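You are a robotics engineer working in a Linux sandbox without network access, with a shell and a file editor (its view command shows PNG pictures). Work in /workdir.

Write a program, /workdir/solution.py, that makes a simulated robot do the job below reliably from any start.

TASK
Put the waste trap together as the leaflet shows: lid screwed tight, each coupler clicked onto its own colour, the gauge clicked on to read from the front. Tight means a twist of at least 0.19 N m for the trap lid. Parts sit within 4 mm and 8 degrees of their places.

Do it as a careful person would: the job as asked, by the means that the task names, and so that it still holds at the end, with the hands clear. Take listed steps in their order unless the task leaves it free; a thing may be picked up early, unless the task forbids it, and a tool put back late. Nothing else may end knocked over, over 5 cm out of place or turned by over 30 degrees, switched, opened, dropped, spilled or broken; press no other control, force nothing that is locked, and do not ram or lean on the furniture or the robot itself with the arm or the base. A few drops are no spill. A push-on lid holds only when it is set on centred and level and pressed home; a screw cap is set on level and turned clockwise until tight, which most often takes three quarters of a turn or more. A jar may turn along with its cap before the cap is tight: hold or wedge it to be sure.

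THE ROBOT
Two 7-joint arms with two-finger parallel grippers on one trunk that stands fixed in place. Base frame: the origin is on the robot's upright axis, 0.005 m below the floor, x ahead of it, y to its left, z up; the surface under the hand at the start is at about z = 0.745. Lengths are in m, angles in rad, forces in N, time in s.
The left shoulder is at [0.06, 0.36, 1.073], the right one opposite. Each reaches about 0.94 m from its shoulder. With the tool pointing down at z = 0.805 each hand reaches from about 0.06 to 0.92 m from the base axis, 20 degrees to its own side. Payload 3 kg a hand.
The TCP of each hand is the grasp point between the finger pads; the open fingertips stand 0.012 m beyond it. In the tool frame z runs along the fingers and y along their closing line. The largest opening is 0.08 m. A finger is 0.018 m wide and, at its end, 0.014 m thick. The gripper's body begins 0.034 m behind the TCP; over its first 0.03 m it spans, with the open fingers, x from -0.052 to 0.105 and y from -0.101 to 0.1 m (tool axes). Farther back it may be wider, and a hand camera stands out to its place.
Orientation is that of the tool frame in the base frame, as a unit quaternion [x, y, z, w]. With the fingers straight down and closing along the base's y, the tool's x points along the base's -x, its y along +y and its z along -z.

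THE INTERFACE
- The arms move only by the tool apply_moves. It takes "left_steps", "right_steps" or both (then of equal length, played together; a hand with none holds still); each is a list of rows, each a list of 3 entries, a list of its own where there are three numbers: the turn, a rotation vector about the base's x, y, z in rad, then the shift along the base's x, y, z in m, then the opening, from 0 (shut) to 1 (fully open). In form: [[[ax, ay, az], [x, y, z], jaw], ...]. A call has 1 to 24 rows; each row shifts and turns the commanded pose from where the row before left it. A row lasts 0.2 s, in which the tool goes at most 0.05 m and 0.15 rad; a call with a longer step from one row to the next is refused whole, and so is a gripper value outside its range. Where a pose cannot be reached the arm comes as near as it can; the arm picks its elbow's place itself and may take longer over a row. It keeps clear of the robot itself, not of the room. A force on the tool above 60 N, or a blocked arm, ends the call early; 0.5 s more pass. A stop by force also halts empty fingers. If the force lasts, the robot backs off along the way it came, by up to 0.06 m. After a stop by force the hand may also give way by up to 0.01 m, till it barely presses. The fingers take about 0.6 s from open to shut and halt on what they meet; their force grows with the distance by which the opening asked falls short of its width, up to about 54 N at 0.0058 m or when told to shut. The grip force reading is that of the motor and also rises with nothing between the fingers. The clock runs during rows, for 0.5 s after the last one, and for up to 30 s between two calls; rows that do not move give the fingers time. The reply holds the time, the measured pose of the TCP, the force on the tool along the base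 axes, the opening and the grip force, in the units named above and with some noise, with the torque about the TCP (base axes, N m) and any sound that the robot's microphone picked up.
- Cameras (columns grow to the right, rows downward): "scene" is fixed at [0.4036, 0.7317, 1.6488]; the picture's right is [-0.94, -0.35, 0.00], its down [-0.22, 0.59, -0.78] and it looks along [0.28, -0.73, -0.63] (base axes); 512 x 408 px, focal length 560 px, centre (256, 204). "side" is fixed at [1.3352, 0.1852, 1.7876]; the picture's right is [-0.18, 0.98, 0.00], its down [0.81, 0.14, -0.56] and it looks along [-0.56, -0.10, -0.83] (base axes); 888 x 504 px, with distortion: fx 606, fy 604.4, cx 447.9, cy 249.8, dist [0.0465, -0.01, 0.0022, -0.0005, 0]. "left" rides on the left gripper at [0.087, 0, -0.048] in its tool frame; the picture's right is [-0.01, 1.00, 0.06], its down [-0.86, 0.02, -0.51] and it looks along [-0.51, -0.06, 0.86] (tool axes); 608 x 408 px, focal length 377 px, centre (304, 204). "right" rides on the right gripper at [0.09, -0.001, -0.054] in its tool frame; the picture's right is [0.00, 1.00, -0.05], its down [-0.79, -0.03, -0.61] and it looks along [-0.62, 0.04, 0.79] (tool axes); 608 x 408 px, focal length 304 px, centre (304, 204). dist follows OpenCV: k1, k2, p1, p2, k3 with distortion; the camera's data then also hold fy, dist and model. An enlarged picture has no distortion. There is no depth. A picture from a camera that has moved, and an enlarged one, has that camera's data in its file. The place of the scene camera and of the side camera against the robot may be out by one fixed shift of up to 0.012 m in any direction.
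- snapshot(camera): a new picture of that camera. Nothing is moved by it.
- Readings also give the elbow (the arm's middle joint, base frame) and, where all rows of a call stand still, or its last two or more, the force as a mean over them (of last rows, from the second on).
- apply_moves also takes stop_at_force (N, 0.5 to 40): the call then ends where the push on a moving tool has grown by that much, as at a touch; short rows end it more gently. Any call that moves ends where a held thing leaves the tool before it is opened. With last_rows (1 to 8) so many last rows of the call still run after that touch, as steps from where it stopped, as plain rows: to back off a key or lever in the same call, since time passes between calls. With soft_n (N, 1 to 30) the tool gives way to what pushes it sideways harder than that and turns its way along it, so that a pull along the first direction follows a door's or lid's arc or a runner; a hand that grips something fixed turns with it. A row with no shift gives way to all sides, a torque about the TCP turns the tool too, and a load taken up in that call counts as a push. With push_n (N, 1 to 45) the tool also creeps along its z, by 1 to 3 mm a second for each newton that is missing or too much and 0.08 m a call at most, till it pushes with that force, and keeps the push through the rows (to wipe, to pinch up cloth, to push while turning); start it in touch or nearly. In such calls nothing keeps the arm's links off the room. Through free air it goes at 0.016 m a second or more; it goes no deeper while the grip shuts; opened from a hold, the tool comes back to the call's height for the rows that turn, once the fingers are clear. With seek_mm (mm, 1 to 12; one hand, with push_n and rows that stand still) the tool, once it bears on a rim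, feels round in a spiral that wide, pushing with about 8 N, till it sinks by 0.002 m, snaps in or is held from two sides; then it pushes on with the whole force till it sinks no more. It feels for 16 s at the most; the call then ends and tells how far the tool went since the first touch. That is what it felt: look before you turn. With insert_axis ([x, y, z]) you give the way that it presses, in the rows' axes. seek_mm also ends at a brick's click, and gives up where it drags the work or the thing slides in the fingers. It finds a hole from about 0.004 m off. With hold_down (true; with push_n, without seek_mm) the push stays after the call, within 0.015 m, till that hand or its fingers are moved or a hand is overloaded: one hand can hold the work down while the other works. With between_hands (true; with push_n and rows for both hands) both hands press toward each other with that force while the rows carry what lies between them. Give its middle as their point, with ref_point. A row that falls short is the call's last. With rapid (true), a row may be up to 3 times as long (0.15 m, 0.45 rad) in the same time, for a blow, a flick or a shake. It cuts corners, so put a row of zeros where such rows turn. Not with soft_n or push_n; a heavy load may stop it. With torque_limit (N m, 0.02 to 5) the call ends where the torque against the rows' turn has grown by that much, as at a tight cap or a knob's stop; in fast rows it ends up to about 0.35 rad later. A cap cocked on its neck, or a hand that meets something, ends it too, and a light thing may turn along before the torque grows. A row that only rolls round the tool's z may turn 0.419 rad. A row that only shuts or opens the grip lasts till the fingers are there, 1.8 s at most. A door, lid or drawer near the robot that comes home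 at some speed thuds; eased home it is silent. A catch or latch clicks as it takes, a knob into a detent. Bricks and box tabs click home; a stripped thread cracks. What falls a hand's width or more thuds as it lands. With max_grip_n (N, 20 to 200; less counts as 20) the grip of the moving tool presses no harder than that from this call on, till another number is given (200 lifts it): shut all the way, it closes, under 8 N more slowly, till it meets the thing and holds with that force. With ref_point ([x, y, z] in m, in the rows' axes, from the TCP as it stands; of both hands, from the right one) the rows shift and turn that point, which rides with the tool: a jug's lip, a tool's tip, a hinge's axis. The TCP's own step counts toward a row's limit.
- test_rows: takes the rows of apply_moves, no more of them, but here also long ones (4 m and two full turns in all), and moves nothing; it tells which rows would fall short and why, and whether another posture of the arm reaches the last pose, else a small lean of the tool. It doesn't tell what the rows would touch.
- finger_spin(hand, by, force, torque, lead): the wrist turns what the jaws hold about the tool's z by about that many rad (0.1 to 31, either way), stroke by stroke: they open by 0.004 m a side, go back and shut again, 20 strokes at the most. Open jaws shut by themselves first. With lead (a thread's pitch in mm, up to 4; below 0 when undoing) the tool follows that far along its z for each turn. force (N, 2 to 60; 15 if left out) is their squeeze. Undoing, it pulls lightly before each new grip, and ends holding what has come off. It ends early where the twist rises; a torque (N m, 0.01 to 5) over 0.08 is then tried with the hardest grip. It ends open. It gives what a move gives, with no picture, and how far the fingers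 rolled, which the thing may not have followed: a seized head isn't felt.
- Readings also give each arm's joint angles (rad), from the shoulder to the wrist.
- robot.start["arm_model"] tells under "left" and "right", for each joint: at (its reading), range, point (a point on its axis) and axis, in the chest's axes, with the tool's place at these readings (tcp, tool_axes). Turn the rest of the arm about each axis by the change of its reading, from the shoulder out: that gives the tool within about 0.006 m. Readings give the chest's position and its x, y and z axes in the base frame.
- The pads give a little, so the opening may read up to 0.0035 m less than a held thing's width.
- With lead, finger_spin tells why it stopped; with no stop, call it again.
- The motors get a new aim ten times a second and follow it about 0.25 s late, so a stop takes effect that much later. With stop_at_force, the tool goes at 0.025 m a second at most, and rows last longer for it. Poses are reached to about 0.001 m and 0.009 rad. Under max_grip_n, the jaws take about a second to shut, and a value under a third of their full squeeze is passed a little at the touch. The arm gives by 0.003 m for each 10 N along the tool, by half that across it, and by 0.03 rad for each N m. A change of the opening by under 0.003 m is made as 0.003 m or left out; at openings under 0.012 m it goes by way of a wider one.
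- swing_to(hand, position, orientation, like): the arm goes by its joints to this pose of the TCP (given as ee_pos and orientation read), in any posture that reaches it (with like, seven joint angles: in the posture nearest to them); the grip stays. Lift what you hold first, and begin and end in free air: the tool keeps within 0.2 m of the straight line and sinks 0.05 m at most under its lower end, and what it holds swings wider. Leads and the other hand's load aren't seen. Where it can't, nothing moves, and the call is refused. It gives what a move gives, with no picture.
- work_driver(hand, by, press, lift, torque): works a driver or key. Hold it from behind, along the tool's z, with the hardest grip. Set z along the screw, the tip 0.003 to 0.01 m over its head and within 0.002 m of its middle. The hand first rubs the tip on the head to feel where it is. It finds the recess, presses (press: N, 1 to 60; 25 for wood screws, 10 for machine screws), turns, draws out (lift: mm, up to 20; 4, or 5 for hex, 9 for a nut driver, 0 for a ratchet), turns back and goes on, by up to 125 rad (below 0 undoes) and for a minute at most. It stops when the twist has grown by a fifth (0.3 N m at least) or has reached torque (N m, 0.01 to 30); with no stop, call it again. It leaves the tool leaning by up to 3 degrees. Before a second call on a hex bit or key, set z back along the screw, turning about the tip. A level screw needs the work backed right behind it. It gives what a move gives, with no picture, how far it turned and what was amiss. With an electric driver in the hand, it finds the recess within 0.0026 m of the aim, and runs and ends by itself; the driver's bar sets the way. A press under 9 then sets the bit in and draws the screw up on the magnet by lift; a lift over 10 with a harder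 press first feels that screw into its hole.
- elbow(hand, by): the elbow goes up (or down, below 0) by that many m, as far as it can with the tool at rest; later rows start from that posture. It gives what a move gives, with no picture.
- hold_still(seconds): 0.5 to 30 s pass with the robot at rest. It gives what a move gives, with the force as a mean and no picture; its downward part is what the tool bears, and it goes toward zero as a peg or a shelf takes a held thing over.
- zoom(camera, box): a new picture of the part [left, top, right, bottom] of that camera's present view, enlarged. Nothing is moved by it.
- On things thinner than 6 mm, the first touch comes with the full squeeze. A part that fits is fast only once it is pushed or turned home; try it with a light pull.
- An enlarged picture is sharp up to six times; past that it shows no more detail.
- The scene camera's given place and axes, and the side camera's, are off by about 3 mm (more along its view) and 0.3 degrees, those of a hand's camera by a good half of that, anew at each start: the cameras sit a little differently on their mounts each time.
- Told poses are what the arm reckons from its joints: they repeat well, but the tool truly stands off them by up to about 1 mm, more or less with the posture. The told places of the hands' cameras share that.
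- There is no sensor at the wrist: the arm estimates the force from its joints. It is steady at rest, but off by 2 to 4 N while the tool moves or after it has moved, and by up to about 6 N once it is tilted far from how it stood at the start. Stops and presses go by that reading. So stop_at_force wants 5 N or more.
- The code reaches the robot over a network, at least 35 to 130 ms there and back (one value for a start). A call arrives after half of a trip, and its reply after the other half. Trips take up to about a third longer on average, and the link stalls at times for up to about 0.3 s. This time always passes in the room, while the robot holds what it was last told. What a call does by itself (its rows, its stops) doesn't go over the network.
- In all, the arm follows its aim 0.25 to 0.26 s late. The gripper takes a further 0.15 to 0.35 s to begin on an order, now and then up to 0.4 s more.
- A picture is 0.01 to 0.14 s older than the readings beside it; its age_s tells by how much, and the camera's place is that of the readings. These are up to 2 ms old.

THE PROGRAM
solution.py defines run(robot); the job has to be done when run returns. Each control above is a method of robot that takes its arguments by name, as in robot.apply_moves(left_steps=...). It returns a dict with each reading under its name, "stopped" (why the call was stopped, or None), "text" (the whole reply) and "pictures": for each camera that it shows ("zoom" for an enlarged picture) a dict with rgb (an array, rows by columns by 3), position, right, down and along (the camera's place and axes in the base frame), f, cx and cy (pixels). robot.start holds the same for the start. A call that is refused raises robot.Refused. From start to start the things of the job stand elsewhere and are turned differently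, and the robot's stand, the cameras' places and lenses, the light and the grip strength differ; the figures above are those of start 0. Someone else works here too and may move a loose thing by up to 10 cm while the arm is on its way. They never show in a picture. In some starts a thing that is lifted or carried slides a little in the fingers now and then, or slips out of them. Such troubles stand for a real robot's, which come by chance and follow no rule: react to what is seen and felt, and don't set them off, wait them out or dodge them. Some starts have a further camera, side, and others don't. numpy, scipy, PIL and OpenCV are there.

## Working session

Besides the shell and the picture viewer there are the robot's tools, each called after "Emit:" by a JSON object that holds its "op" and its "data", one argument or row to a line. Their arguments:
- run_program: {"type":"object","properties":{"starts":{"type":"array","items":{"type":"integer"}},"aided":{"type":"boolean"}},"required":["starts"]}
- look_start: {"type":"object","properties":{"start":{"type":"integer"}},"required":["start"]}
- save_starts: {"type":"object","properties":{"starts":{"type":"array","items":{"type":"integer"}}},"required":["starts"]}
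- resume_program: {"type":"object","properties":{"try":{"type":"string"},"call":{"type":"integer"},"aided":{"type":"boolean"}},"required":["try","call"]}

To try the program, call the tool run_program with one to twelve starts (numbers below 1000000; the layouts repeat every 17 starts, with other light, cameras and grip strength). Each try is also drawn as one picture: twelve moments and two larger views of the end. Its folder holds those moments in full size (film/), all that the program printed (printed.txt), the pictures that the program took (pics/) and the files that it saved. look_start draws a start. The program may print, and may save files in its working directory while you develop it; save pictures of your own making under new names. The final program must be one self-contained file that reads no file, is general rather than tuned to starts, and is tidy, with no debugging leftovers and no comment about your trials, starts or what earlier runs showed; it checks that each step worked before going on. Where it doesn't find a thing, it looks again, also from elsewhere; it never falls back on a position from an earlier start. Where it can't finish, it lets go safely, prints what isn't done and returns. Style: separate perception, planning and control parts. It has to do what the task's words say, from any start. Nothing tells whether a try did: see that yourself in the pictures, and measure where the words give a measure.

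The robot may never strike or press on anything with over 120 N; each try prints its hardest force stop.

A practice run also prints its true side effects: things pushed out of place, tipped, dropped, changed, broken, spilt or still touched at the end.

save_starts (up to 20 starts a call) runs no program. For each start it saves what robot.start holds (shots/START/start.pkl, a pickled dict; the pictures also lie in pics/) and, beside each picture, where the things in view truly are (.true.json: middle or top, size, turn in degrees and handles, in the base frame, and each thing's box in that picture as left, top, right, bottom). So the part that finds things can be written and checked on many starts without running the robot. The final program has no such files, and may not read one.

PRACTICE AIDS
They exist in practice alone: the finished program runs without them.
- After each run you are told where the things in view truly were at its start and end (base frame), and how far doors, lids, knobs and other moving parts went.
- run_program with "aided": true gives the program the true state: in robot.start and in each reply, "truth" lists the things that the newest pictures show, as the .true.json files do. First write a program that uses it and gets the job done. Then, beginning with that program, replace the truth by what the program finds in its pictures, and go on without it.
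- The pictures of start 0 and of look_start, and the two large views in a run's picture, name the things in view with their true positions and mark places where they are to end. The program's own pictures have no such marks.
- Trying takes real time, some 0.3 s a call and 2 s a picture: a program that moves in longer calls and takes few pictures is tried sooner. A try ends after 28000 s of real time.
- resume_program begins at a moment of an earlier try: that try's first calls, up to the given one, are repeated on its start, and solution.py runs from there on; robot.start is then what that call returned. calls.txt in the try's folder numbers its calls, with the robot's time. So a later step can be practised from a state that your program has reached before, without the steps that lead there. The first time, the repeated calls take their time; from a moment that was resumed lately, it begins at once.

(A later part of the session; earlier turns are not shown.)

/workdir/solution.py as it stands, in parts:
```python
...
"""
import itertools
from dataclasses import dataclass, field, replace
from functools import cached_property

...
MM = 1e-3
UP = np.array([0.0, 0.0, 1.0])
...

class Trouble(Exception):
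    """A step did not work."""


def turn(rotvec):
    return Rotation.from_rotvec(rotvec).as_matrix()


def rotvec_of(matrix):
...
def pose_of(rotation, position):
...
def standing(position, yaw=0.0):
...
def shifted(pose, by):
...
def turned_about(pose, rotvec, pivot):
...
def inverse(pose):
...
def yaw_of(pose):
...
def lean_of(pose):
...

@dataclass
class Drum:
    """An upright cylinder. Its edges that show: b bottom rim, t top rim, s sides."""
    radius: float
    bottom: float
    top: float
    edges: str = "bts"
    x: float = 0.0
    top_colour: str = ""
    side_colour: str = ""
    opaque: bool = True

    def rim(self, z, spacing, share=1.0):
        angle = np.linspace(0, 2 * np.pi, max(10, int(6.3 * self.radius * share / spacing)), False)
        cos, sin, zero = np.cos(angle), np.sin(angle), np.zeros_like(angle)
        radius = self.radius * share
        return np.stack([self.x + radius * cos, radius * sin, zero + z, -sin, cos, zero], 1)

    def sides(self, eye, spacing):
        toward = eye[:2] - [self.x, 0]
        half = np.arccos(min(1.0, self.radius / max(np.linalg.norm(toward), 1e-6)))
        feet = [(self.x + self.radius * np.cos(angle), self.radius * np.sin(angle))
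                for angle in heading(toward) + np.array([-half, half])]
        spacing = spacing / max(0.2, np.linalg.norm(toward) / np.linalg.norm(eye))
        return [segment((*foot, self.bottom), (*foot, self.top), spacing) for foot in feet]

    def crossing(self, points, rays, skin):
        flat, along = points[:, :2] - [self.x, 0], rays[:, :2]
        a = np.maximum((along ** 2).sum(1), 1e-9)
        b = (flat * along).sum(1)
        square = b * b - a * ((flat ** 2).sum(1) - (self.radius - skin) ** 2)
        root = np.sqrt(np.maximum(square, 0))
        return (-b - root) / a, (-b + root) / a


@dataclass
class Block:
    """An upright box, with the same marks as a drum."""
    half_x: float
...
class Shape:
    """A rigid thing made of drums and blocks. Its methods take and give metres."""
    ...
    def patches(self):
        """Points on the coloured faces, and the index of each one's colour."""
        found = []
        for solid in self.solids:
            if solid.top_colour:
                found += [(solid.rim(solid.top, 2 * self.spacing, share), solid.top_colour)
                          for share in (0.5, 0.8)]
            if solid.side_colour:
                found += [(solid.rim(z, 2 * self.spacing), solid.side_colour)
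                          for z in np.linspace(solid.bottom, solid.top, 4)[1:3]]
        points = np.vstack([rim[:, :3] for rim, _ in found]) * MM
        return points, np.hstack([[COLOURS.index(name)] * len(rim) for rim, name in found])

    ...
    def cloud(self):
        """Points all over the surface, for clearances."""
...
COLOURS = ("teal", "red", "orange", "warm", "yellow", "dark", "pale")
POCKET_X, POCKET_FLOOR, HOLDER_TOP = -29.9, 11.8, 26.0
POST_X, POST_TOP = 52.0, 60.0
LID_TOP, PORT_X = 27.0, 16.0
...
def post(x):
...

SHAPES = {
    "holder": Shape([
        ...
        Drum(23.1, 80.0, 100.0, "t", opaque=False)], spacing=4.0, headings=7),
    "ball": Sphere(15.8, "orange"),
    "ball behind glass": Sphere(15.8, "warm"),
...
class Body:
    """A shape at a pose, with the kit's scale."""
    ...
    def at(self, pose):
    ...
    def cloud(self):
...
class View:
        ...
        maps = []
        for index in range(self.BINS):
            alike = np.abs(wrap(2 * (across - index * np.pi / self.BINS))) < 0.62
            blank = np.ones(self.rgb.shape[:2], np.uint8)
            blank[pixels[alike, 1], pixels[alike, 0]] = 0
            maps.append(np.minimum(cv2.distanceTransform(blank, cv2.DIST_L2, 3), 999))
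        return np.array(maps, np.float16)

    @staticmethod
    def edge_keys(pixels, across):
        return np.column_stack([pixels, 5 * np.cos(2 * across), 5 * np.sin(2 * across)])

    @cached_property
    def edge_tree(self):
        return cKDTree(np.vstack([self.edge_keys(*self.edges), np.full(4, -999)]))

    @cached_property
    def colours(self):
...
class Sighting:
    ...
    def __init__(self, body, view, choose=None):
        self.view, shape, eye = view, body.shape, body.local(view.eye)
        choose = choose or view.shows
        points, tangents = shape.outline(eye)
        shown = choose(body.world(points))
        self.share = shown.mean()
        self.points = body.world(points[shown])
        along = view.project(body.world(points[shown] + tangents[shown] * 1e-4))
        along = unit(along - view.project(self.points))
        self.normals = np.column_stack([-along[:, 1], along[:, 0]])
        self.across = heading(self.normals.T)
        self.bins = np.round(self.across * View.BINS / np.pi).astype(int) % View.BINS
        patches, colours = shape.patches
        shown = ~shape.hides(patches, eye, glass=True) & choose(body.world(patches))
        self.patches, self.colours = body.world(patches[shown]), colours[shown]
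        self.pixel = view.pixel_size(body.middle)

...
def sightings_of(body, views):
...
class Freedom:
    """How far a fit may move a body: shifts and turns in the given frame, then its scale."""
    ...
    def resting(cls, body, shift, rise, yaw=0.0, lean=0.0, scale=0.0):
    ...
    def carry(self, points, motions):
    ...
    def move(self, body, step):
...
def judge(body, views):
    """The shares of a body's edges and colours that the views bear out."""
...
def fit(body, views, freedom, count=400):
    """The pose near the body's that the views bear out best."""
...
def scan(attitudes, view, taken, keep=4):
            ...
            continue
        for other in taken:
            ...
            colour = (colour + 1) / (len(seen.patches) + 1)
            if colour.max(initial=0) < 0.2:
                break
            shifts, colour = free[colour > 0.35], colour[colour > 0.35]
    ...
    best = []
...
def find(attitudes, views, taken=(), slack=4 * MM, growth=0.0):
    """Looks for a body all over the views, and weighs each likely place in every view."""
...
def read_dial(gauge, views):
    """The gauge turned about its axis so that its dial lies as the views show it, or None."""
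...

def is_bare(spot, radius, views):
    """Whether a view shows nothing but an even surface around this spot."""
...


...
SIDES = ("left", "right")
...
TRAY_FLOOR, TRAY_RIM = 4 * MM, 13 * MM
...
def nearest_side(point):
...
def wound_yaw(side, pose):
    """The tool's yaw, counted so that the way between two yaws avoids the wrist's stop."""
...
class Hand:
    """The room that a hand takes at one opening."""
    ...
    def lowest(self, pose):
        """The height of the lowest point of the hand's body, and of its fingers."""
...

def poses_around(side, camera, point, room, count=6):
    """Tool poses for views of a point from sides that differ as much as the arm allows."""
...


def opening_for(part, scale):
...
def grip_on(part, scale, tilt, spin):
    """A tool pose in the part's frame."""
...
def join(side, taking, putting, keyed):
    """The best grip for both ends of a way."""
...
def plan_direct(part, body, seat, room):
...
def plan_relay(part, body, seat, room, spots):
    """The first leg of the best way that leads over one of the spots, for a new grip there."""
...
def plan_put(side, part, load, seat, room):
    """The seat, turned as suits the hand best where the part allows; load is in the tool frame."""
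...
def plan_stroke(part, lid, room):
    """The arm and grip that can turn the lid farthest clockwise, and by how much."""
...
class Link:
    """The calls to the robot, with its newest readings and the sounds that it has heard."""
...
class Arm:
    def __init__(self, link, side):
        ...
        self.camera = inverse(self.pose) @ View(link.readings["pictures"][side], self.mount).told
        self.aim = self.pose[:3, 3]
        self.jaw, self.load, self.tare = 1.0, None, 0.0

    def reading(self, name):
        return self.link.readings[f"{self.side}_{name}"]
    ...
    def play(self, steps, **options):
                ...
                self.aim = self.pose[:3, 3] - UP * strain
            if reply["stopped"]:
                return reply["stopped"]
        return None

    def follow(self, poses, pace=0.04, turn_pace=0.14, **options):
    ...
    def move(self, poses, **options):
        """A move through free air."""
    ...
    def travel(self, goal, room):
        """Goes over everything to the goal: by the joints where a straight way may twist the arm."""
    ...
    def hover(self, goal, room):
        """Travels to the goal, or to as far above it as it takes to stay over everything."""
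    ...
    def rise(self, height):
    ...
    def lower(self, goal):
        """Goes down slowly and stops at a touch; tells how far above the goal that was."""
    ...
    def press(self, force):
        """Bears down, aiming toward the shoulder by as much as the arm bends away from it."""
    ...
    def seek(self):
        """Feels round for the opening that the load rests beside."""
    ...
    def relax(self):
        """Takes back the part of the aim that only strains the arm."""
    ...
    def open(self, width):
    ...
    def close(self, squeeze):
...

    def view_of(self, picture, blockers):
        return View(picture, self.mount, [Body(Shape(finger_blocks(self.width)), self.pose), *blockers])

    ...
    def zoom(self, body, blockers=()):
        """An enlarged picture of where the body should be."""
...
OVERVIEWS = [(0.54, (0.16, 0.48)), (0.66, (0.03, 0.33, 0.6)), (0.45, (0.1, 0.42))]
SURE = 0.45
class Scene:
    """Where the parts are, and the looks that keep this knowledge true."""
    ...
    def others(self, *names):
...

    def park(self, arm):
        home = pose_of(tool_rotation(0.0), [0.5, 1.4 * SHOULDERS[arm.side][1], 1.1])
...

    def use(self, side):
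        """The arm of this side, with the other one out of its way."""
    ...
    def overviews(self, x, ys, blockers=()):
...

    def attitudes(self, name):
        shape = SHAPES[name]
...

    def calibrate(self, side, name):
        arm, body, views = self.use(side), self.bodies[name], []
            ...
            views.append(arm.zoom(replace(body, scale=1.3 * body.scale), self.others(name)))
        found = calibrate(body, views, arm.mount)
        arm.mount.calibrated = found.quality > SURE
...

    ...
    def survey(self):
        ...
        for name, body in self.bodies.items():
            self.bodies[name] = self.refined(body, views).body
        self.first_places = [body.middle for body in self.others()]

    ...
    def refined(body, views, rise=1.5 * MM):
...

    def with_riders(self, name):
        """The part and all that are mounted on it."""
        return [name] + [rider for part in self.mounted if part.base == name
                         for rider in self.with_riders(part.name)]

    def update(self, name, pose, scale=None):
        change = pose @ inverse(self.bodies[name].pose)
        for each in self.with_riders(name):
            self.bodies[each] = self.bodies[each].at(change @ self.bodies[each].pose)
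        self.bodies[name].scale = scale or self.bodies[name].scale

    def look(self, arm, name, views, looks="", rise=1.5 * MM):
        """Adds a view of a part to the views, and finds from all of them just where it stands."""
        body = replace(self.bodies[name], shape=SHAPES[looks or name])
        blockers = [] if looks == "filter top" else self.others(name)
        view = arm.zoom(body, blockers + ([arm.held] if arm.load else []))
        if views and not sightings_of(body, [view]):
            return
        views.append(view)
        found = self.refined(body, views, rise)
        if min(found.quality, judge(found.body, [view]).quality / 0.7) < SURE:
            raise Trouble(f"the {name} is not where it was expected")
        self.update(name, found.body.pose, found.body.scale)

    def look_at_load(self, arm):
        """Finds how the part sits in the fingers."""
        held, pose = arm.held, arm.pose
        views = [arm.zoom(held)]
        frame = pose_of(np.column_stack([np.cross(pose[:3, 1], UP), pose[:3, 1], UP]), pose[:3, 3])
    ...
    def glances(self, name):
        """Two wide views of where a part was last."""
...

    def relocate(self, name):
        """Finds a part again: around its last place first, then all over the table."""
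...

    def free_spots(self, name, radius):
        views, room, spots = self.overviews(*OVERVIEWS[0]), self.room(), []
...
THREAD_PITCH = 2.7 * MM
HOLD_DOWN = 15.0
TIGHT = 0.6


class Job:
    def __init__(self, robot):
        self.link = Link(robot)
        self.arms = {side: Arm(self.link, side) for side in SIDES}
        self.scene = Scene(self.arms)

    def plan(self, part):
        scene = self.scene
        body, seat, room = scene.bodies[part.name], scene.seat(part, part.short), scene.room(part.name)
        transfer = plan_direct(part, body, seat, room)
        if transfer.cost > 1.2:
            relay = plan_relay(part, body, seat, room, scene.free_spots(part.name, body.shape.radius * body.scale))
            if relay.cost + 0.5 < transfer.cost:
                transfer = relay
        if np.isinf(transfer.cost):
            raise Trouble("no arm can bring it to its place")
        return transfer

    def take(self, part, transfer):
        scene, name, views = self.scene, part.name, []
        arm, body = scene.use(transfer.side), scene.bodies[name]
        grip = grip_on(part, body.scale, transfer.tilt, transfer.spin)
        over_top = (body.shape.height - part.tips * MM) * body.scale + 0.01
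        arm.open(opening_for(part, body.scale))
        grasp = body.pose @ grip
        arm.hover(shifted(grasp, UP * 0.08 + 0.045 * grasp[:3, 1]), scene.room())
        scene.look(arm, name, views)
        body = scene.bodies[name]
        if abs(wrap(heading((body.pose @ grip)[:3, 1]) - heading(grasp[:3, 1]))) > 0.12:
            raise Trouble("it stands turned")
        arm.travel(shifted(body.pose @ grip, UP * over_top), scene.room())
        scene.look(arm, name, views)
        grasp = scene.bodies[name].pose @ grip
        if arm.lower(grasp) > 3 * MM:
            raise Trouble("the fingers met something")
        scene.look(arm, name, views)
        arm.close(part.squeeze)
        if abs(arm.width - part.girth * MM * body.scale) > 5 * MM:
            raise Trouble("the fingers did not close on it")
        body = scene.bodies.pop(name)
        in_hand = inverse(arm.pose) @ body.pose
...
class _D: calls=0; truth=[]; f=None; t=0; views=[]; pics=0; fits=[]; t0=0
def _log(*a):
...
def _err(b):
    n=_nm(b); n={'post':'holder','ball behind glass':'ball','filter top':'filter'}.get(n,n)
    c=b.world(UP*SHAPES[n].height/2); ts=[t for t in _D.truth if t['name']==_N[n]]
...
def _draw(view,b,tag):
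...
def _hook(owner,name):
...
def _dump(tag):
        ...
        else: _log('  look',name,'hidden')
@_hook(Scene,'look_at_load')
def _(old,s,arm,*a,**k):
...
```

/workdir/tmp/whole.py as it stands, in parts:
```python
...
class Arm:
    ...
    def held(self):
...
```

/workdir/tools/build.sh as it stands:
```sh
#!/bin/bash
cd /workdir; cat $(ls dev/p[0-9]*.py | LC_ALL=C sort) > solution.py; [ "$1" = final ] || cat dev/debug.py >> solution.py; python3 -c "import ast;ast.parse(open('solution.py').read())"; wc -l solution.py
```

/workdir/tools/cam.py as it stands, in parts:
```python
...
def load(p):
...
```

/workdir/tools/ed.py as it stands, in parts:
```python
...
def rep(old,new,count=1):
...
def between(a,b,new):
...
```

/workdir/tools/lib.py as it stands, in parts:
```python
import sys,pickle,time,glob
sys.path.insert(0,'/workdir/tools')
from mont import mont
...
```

View /workdir/tmp/a.png

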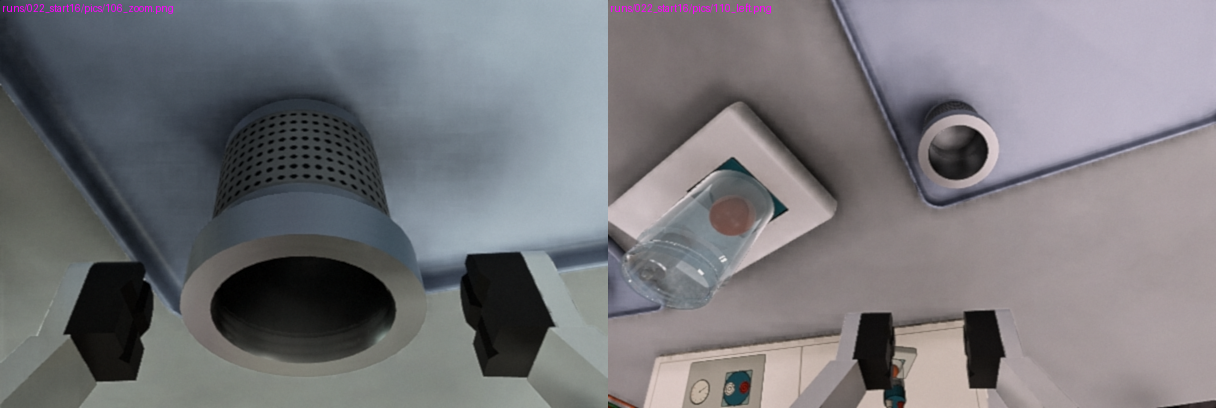

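```bash
cd /workdir && cp -r dev tmp/dev_022 && cat > tmp/e1.py <<'EOF'
import sys; sys.path.insert(0,'/workdir/tools')
from ed import *
rep('''        found = []
        for solid in self.solids:
            if solid.top_colour:''','''        found = [(np.empty((0, 6)), COLOURS[0])]
        for solid in self.solids:
            if solid.top_colour:''')
rep('''        return points, np.hstack([[COLOURS.index(name)] * len(rim) for rim, name in found])''',
'''        return points, np.hstack([np.full(len(rim), COLOURS.index(name)) for rim, name in found])''')
between('SHAPES = {','    "ball": Sphere','''GLASS = [Drum(27.6, 14.0, 80.0, "s", opaque=False), Drum(25.2, 80.0, 100.0, "t", opaque=False),
         Drum(23.1, 80.0, 100.0, "t", opaque=False)]
SHAPES = {
    "holder": Shape([
        Block(84.4, 54.4, 1.0, HOLDER_TOP - 1.5, top_colour="pale"),
        Block(28.85, 28.85, 20.0, HOLDER_TOP, "t", x=POCKET_X, opaque=False),
        *post(POST_X)], spacing=4.0, headings=24),
    "jar": Shape([Block(27.5, 27.5, 0.5, 13.7, top_colour="teal", side_colour="teal"), *GLASS],
                 spacing=4.0, headings=7),
    "jar in pocket": Shape([Block(27.5, 27.5, 0.5, 13.7, "t"), *GLASS], spacing=4.0, headings=7),
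''')
between('@dataclass\nclass Part:',None,'''@dataclass
class Part:
    """One step of the leaflet. Lengths are nominal, in mm."""
    name: str
    base: str               # what it goes onto
    seat: tuple             # x and z of its foot there
    entry: float            # how far it slides in or on
    girth: float            # its width where it is gripped
    tips: float             # how far above its foot the fingertips end
    squeeze: float = 200.0  # the grip's limit, in N
    short: float = 0.0      # the last stretch to its seat, over which it falls, is screwed or clicks
    play: float = 3.5       # how far off its seat it may stand
    keyed: bool = False     # whether it has to face as its base does
    fastening: str = ""     # "screw" or "click"
    looks: str = ""         # the shape that it shows when in place, if not its own


LEAFLET = [
    Part("jar", "holder", (POCKET_X, POCKET_FLOOR), entry=14.2, girth=55, tips=70, keyed=True,
         looks="jar in pocket"),
    Part("ball", "jar", (0, 14.0), entry=86, girth=31.6, tips=6.5, squeeze=25, short=84, play=13,
         looks="ball behind glass"),
    Part("basket", "jar", (0, 60.0), entry=40, girth=50, tips=37.5, squeeze=35, short=8),
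    Part("filter", "basket", (0, 4.0), entry=46, girth=33.3, tips=32, squeeze=25, short=18.5,
         looks="filter top"),
    Part("lid", "jar", (0, 88.2), entry=21.8, girth=58.8, tips=7, short=5.4, fastening="screw"),
    Part("red coupler", "lid", (-PORT_X, LID_TOP), entry=9, girth=16, tips=4.5, short=1,
         fastening="click"),
    Part("white coupler", "lid", (PORT_X, LID_TOP), entry=9, girth=16, tips=4.5, short=1,
         fastening="click"),
    Part("gauge", "holder", (POST_X, POST_TOP), entry=9, girth=43, tips=15, short=1, keyed=True,
         fastening="click"),
]
TOPPLED_LEANS = {"jar": [90], "basket": [85], "filter": [90], "red coupler": [90],
                 "white coupler": [90], "gauge": [54, 90]}


''')
rep("        self.share = shown.mean()","        self.share = shown.sum() / max(1, len(shown))")
rep('''            if colour.max(initial=0) < 0.2:
                break''','''            if colour.max(initial=0) < 0.2 and lean_of(body.pose) < 0.1:
                break''')
rep('''class Trouble(Exception):
    """A step did not work."""
''','''class Trouble(Exception):
    """A step did not work."""


class Hopeless(Trouble):
    """A step did not work, and trying again will not help."""
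''')
rep('''        self.jaw, self.load, self.tare = 1.0, None, 0.0''','''        self.jaw, self.tare = 1.0, 0.0
        self.load, self.load_width, self.slipped = None, 0.0, False''')
rep('''            if reply["stopped"]:
                return reply["stopped"]
        return None
''','''            self.mind_load(reply)
            if reply["stopped"]:
                return reply["stopped"]
        return None

    def mind_load(self, reply):
        if self.load and not self.slipped:
            self.slipped = "left the tool" in reply["text"] or self.width < self.load_width - 8 * MM
            if self.slipped:
                raise Trouble("it slipped out of the fingers")
''')
rep('''        self.aim = self.pose[:3, 3]
        if reply["stopped"]:
            raise Trouble(reply["stopped"])''','''        self.aim = self.pose[:3, 3]
        self.mind_load(reply)
        if reply["stopped"]:
            raise Trouble(reply["stopped"])''')
rep('''    def view_of(self, picture, blockers):''','''    def carry(self, body):
        """Takes note that the fingers, which centre what they grip, now hold this body."""
        in_hand = inverse(self.pose) @ body.pose
        self.load = body.at(shifted(in_hand, [0, -in_hand[1, 3], 0]))
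        self.load_width, self.slipped = self.width, False

    def view_of(self, picture, blockers):''')

between('    def attitudes(self, name):','    def calibrate(self, side, name):','''    def attitudes(self, name, lean=0.0):
        """A part at rest with this lean, in each heading that looks different."""
        body = Body(SHAPES[name], pose_of(turn([0, lean, 0]), np.zeros(3)), self.scale)
        level = self.table + TRAY_FLOOR * {"holder": 0, "ball": 2}.get(name, 1)
        level -= min(0.0, body.cloud[:, 2].min())
        count = 24 if lean else body.shape.headings
        span = np.pi / 2 if name == "jar" and not lean else 2 * np.pi
        yaws = -np.pi / 2 + span * ((np.arange(count) + 0.5) / count - 0.5)
        return [body.at(standing(UP * level, yaw) @ body.pose) for yaw in yaws]

''')
rep('''    def park(self, arm):''','''    def is_on_seat(self, part, body):
        """Whether the body stands on the part's seat, fastened or not."""
        off = inverse(self.seat(part)) @ body.pose
        return (np.linalg.norm(off[:2, 3]) < part.play * MM and lean_of(off) < 0.14
                and abs(off[2, 3]) < (part.play + part.short * bool(part.fastening)) * MM)

    def park(self, arm):''')
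between('    @staticmethod\n    def refined(','    def look_at_load(self, arm):','''    def with_riders(self, name):
        """The part and all that are mounted on it."""
        return [name] + [rider for part in self.mounted if part.base == name
                         for rider in self.with_riders(part.name)]

    def update(self, name, pose, scale=None):
        change = pose @ np.linalg.inv(self.bodies[name].pose)
        for each in self.with_riders(name):
            self.bodies[each] = self.bodies[each].at(change @ self.bodies[each].pose)
        self.bodies[name].scale = scale or self.bodies[name].scale

    def close_view(self, arm, name, body):
        blockers = [] if body.shape is SHAPES["filter top"] else self.others(name)
        return arm.zoom(body, blockers + ([arm.held] if arm.load else []))

    def look(self, arm, name, views, looks="", **slack):
        """Adds a view of a part to the views, and finds from all of them just where it stands."""
        body = replace(self.bodies[name], shape=SHAPES[looks or name])
        view = self.close_view(arm, name, body)
        if views and not sightings_of(body, [view]):
            return
        views.append(view)
        found = refined(body, views, **slack)
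        if min(found.quality, judge(found.body, [view]).quality / 0.7) < SURE:
            raise Trouble(f"the {name} is not where it was expected")
        self.update(name, found.body.pose, found.body.scale)

''')
rep("self.refined(body, views).body","refined(body, views).body")
rep('''def is_bare(spot, radius, views):''','''def refined(body, views, shift=3 * MM, rise=1.5 * MM, lean=0.0):
    """The exact pose of a body that is roughly known."""
    has_heading = body.shape.headings > 1 or lean_of(body.pose) > 0.1
    found = fit(body, views, Freedom.resting(body, shift, rise, 0.05 * has_heading, lean,
                                             scale=0.005 * (len(views) > 1)), 800 if lean else 400)
    if body.shape is SHAPES["gauge"]:
        found.body = read_dial(found.body, views) or found.body
    return found


def is_bare(spot, radius, views):''')
between('    def calibrate(self, side, name):','        found = calibrate(body, views, arm.mount)','''    def views_around(self, arm, name, body, count):
        views = []
        for pose in poses_around(arm.side, arm.camera, body.middle, self.room(), count):
            arm.travel(shifted(pose, UP * max(0.0, self.table + 0.15 - pose[2, 3])), self.room())
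            views.append(self.close_view(arm, name, replace(body, scale=1.3 * body.scale)))
        return views

    def calibrate(self, side, name):
        arm, body = self.use(side), self.bodies[name]
        views = self.views_around(arm, name, body, 6)
''')
rep("def poses_around(side, camera, point, room, count=6):","def poses_around(side, camera, point, room, count):")
between('    def relocate(self, name):','    def free_spots(','''    def inspect(self, name, guess):
        """Looks from several sides whether a part is about where it is guessed, level or not."""
        views = self.views_around(self.use(nearest_side(guess.middle)), name, guess, 4)
        found = refined(guess, views, shift=5 * MM, rise=4 * MM)
        if not isinstance(guess.shape, Sphere):
            leaning = refined(found.body, views, rise=3 * MM, lean=0.15)
            found = leaning if leaning.quality > found.quality + 0.08 else found
        if found.quality > SURE:
            self.update(name, found.body.pose)
        return found.quality > SURE

    def relocate(self, name):
        """Finds a part again: around its last place first, then all over the table."""
        taken = self.others(*self.with_riders(name))
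        for viewpoints in [None] + OVERVIEWS:
            views = self.overviews(*viewpoints) if viewpoints else self.glances(name)
            for view in views:
                view.blockers += taken
            finds = [refined(self.bodies[name], views)]
            if finds[0].quality < 1.3 * SURE:
                finds += [find(self.attitudes(name, lean), views, taken)
                          for lean in np.radians([0] + TOPPLED_LEANS.get(name, []))]
            for found in sorted(finds, key=lambda each: -each.quality):
                if found.quality > 0.7 * SURE and self.inspect(name, found.body):
                    return
        raise Hopeless(f"the {name} is not to be found")

''')
between('class Job:',None,'''class Job:
    """The leaflet's steps, each with its check and with the way back from what can go wrong."""

    def __init__(self, robot):
        self.link = Link(robot)
        self.arms = {side: Arm(self.link, side) for side in SIDES}
        self.scene = Scene(self.arms)
        self.fastened, self.taken_from = set(), None

    def plan(self, part):
        scene = self.scene
        body, seat, room = scene.bodies[part.name], scene.seat(part, part.short), scene.room(part.name)
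        transfer = plan_direct(part, body, seat, room)
        if transfer.cost > 1.2:
            relay = plan_relay(part, body, seat, room, scene.free_spots(body.shape.radius * body.scale))
            if relay.cost + 0.5 < transfer.cost:
                transfer = relay
        if np.isinf(transfer.cost):
            raise Hopeless(f"no arm can bring the {part.name} to its place")
        return transfer

    def take(self, part, transfer):
        """Grips a part and gives the arm, or None if a close look calls for a new plan."""
        scene, name, views = self.scene, part.name, []
        arm, body = scene.use(transfer.side), scene.bodies[name]
        grip = grip_on(part, body.scale, transfer.tilt, transfer.spin)
        arm.open(opening_for(part, body.scale))
        planned = body.pose @ grip
        arm.hover(shifted(planned, UP * 0.08 + 0.045 * planned[:3, 1]), scene.room())
        scene.look(arm, name, views)
        grasp = scene.bodies[name].pose @ grip
        if np.linalg.norm(rotvec_of(grasp[:3, :3] @ planned[:3, :3].T)) > 0.12:
            return None
        over_top = body.cloud[:, 2].max() + 0.01 - Hand(arm.width).lowest(grasp)[1]
        arm.travel(shifted(grasp, UP * over_top), scene.room())
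        scene.look(arm, name, views)
        if arm.lower(scene.bodies[name].pose @ grip) > 3 * MM:
            raise Trouble("the fingers met something")
        scene.look(arm, name, views)
        arm.close(part.squeeze)
        if abs(arm.width - part.girth * MM * body.scale) > 5 * MM:
            raise Trouble("the fingers did not close on it")
        self.taken_from = scene.bodies[name].pose
        arm.carry(scene.bodies.pop(name))
        return arm

    def let_go(self, arm, name):
        arm.relax()
        if arm.load:
            self.scene.bodies[name] = arm.held
        arm.open(arm.width + 0.014)
        arm.rise(0.05)

    def set_down(self, arm, part, place):
        arm.travel(shifted(place @ inverse(arm.load.pose), UP * 0.02), self.scene.room())
        with suppress(Trouble):
            self.scene.look_at_load(arm)
        goal = place @ inverse(arm.load.pose)
        arm.move([shifted(goal, UP * 0.012)])
        arm.lower(shifted(goal, -UP * 0.01))
        self.let_go(arm, part.name)

    def insert(self, arm, part):
        scene, views = self.scene, []
        base = "holder" if part.base == "jar" else part.base
        seat = plan_put(arm.side, part, arm.load, scene.seat(part, part.short), scene.room())
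        if seat is None:
            raise Trouble("the arm cannot bring it to its place as it is held")
        spin = inverse(scene.seat(part, part.short)) @ seat

        def goal(above):
            return scene.seat(part, above) @ spin @ inverse(arm.load.pose)

        for aside in (0.05, -0.05):
            pose = goal(part.entry + 40)
            arm.hover(shifted(pose, aside * pose[:3, 1]), scene.room())
            scene.look(arm, base, views)
        for feel in (False, True, True):
            arm.travel(goal(part.entry + 14), scene.room())
            scene.look(arm, base, views)
            scene.look_at_load(arm)
            arm.move([goal(part.entry + 4)], pace=0.01)
            self.link.sounds.clear()
            if arm.lower(goal(part.short - 4)) > 7 * MM and feel:
                arm.seek()
            if arm.pose[2, 3] < goal(part.short + 3)[2, 3]:
                return
            arm.relax()
        raise Trouble("it does not go in")

    def click(self, arm, part):
        for force in range(12, 54, 5):
            arm.press(force)
            if any("snap" in sound or "click" in sound for sound in self.link.sounds):
                return self.fastened.add(part.name)
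        raise Trouble("it did not click")

    def twist_lid(self, arm, angle, **options):
        """Turns the gripped lid clockwise about its axis; tells whether that was cut short."""
        axis, pose = self.scene.bodies["lid"].middle, arm.pose
        angles = np.linspace(0, angle, 2 + int(angle / 0.065))[1:]
        stopped = arm.follow([shifted(turned_about(pose, -UP * each, axis), -UP * THREAD_PITCH * each / 2 / np.pi)
                              for each in angles], **options)
        self.scene.update("lid", arm.pose @ inverse(pose) @ self.scene.bodies["lid"].pose)
        return stopped

    def stroke(self, arm, length):
        """Turns the lid, bearing down so that the holder stays; tells the twist at the end."""
        end = wound_yaw(arm.side, arm.pose) - length
        for _ in range(12):
            left = wound_yaw(arm.side, arm.pose) - end
            if left < 0.1:
                break
            arm.press(HOLD_DOWN)
            idle = arm.twist
            stopped = self.twist_lid(arm, min(left, 1.4), torque_limit=TIGHT)
            if stopped or arm.twist - idle > TIGHT:
                arm.press(HOLD_DOWN)
                idle = arm.twist if stopped else idle
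                for _ in range(6):
                    if arm.twist - idle < 1.7 * TIGHT:
                        self.twist_lid(arm, 0.015)
                if arm.twist - idle > TIGHT:
                    loaded = arm.twist
                    arm.relax()
                    arm.open(0.08)
                    return loaded - arm.twist
        return 0.0

    def screw(self, part):
        scene, turned = self.scene, 0.0
        while turned < 10 * np.pi:
            lid = scene.bodies["lid"]
            scene.update("lid", standing(lid.pose[:3, 3], yaw_of(lid.pose)))
            transfer, length = plan_stroke(part, scene.bodies["lid"], scene.room("lid"))
            if not length:
                raise Hopeless("no arm can turn the lid")
            arm, views = scene.use(transfer.side), []
            grip = grip_on(part, lid.scale, transfer.tilt, transfer.spin)
            grasp = scene.bodies["lid"].pose @ grip
            arm.open(0.08)
            for aside in (0.05, 0.0):
                arm.hover(shifted(grasp, aside * grasp[:3, 1]), scene.room())
                scene.look(arm, "lid", views, rise=3 * MM)
            if arm.lower(scene.bodies["lid"].pose @ grip) > 3 * MM:
                raise Trouble("the fingers met something")
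            arm.close(part.squeeze)
            twist = self.stroke(arm, length)
            self.let_go(arm, "lid")
            turned += length
            if twist > TIGHT:
                print(f"The lid is tight with {twist:.2f} N m.")
                return self.fastened.add("lid")
        raise Hopeless("the lid does not get tight")

    def bring(self, part):
        """Takes a part to its seat, or to a stopover on the way there."""
        transfer = self.plan(part)
        arm = self.take(part, transfer)
        if arm and transfer.stopover is not None:
            self.set_down(arm, part, transfer.stopover)
            self.scene.look(arm, part.name, [])
        elif arm:
            self.insert(arm, part)
            if part.fastening == "click" and abs(transfer.tilt) < 0.75:
                self.click(arm, part)
            self.let_go(arm, part.name)
            if not part.fastening:
                self.scene.update(part.name, self.scene.seat(part))

    def fasten(self, part):
        """Screws or clicks home a part that stands on its seat."""
        if part.fastening == "screw":
            return self.screw(part)
        body = self.scene.bodies[part.name]
        arm = self.take(part, plan_direct(part, body, body.pose, self.scene.room(part.name)))
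        if not arm:
            raise Trouble("it stands turned")
        self.link.sounds.clear()
        self.click(arm, part)
        self.let_go(arm, part.name)

    def check(self, part):
        scene, views = self.scene, []
        point = scene.bodies[part.name].middle
        arm = min(self.arms.values(), key=lambda each: np.linalg.norm(each.pose[:3, 3] - point))
        slack = dict(shift=max(3, part.play / 2) * MM, rise=3 * MM)
        scene.look(arm, part.name, views, part.looks, **slack)
        arm.hover(shifted(arm.pose, 0.05 * arm.pose[:3, 1]), scene.room())
        scene.look(arm, part.name, views, part.looks, **slack)
        off = inverse(scene.seat(part)) @ scene.bodies[part.name].pose
        if np.linalg.norm(off[:3, 3]) > part.play * MM or part.keyed and abs(yaw_of(off)) > 0.12:
            raise Trouble("it does not sit right")
        if part.name == "jar":
            scene.update("jar", scene.seat(part))

    def free_hands(self, part):
        """Lets go of the part: where it is if it rests there, else back where it came from."""
        for arm in self.arms.values():
            if arm.load and not arm.slipped and not self.scene.is_on_seat(part, arm.held):
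                arm.relax()
                self.set_down(arm, part, self.taken_from)
            elif arm.jaw == 0:
                self.let_go(arm, part.name)

    def recover(self, part):
        """Frees the hands and finds out how things stand now."""
        scene = self.scene
        self.free_hands(part)
        scene.relocate("holder")
        body, seat = scene.bodies[part.name], scene.seat(part, part.short / 2 * bool(part.fastening))
        if np.linalg.norm((body.pose - seat)[:2, 3]) < 0.06:
            seated = Body(SHAPES[part.looks or part.name], standing(seat[:3, 3], yaw_of(body.pose)), body.scale)
            if scene.inspect(part.name, seated):
                return
        scene.relocate(part.name)

    def mount(self, part):
        scene, troubled = self.scene, False
        for _ in range(12):
            try:
                if troubled:
                    self.recover(part)
                troubled = False
                if part.name not in self.fastened and not scene.is_on_seat(part, scene.bodies[part.name]):
                    self.bring(part)
                if part.name in self.fastened or scene.is_on_seat(part, scene.bodies[part.name]):
                    if part.fastening and part.name not in self.fastened:
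                        self.fasten(part)
                    self.check(part)
                    return scene.mounted.append(part)
            except Hopeless:
                raise
            except Trouble as trouble:
                print(f"{part.name}: {trouble}")
                troubled = True
        raise Hopeless(f"the {part.name} would not go on")

    def finish(self):
        """Leaves the hands empty and clear of the work, and tells how far the job got."""
        undone = LEAFLET[len(self.scene.mounted):]
        for part in undone[:1] * 2:
            with suppress(Trouble):
                self.free_hands(part)
        for arm in self.arms.values():
            with suppress(Trouble):
                self.scene.park(arm)
        print(f"Not done: {', '.join(part.name for part in undone)}." if undone else
              "The waste trap is together.")


def run(robot):
    job = Job(robot)
    try:
        job.scene.survey()
        for part in LEAFLET:
            job.mount(part)
    except Trouble as trouble:
        print(f"Stopped: {trouble}")
    finally:
        job.finish()
''')
rep("def free_spots(self, name, radius):","def free_spots(self, radius):")
rep("HOLD_DOWN = 15.0\nTIGHT = 0.6","HOLD_DOWN = 18.0\nTIGHT = 0.3")
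rep("import itertools\n","import itertools\nfrom contextlib import suppress\n")
rep("{'post':'holder',","{'jar in pocket':'jar',")
rep('''@_hook(Scene,'look_at_load')''','''@_hook(Scene,'inspect')
def _(old,s,name,g):
    r=old(s,name,g); f,v,_=_D.fits[-1]; b=s.bodies[name] if r else f.body
    for i,w in enumerate(v): _draw(w,b,'insp%d'%i)
    _dump('insp'); _log('  INSPECT',name,r,['%.2f'%f.quality for f,_,_ in _D.fits[-2:]],_err(b)); return r
@_hook(Scene,'look_at_load')''')
EOF
python3 tmp/e1.py && tools/build.sh && python3 -m pyflakes solution.py 2>/dev/null | grep -v "redefinition of unused '_'" | head
```

```text
1811 solution.py
```

```bash
cd /workdir && cat > tmp/e2.py <<'EOF'
import sys; sys.path.insert(0,'/workdir/tools')
from ed import *
rep('''            self.scene.bodies[name] = arm.held
        arm.open''','''            fall = (arm.held.pose[2, 3] - self.scene.table - TRAY_FLOOR) * arm.slipped
            self.scene.bodies[name] = arm.held.at(shifted(arm.held.pose, -UP * fall))
        arm.open''')
EOF
python3 tmp/e2.py && tools/build.sh
cat > tools/sum.sh <<'EOF'
#!/bin/bash
# summary of a run number
for d in $(ls -d /workdir/runs/$1_start* | sort -V); do echo "== $(basename $d) (L$(( ${d##*start} % 17 ))): $(grep -c CHECK $d/log.txt) checks; $(grep END $d/log.txt); $(grep -o 'tight with [0-9.]*' $d/printed.txt); $(tail -1 $d/printed.txt)"; grep -E "TROUBLE|INSPECT|Traceback|thud|crack" $d/log.txt | grep -v "INSPECT holder True" | cut -c1-${2:-130} | head -${3:-8}; done
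EOF
chmod +x tools/sum.sh
```

```text
1812 solution.py
```

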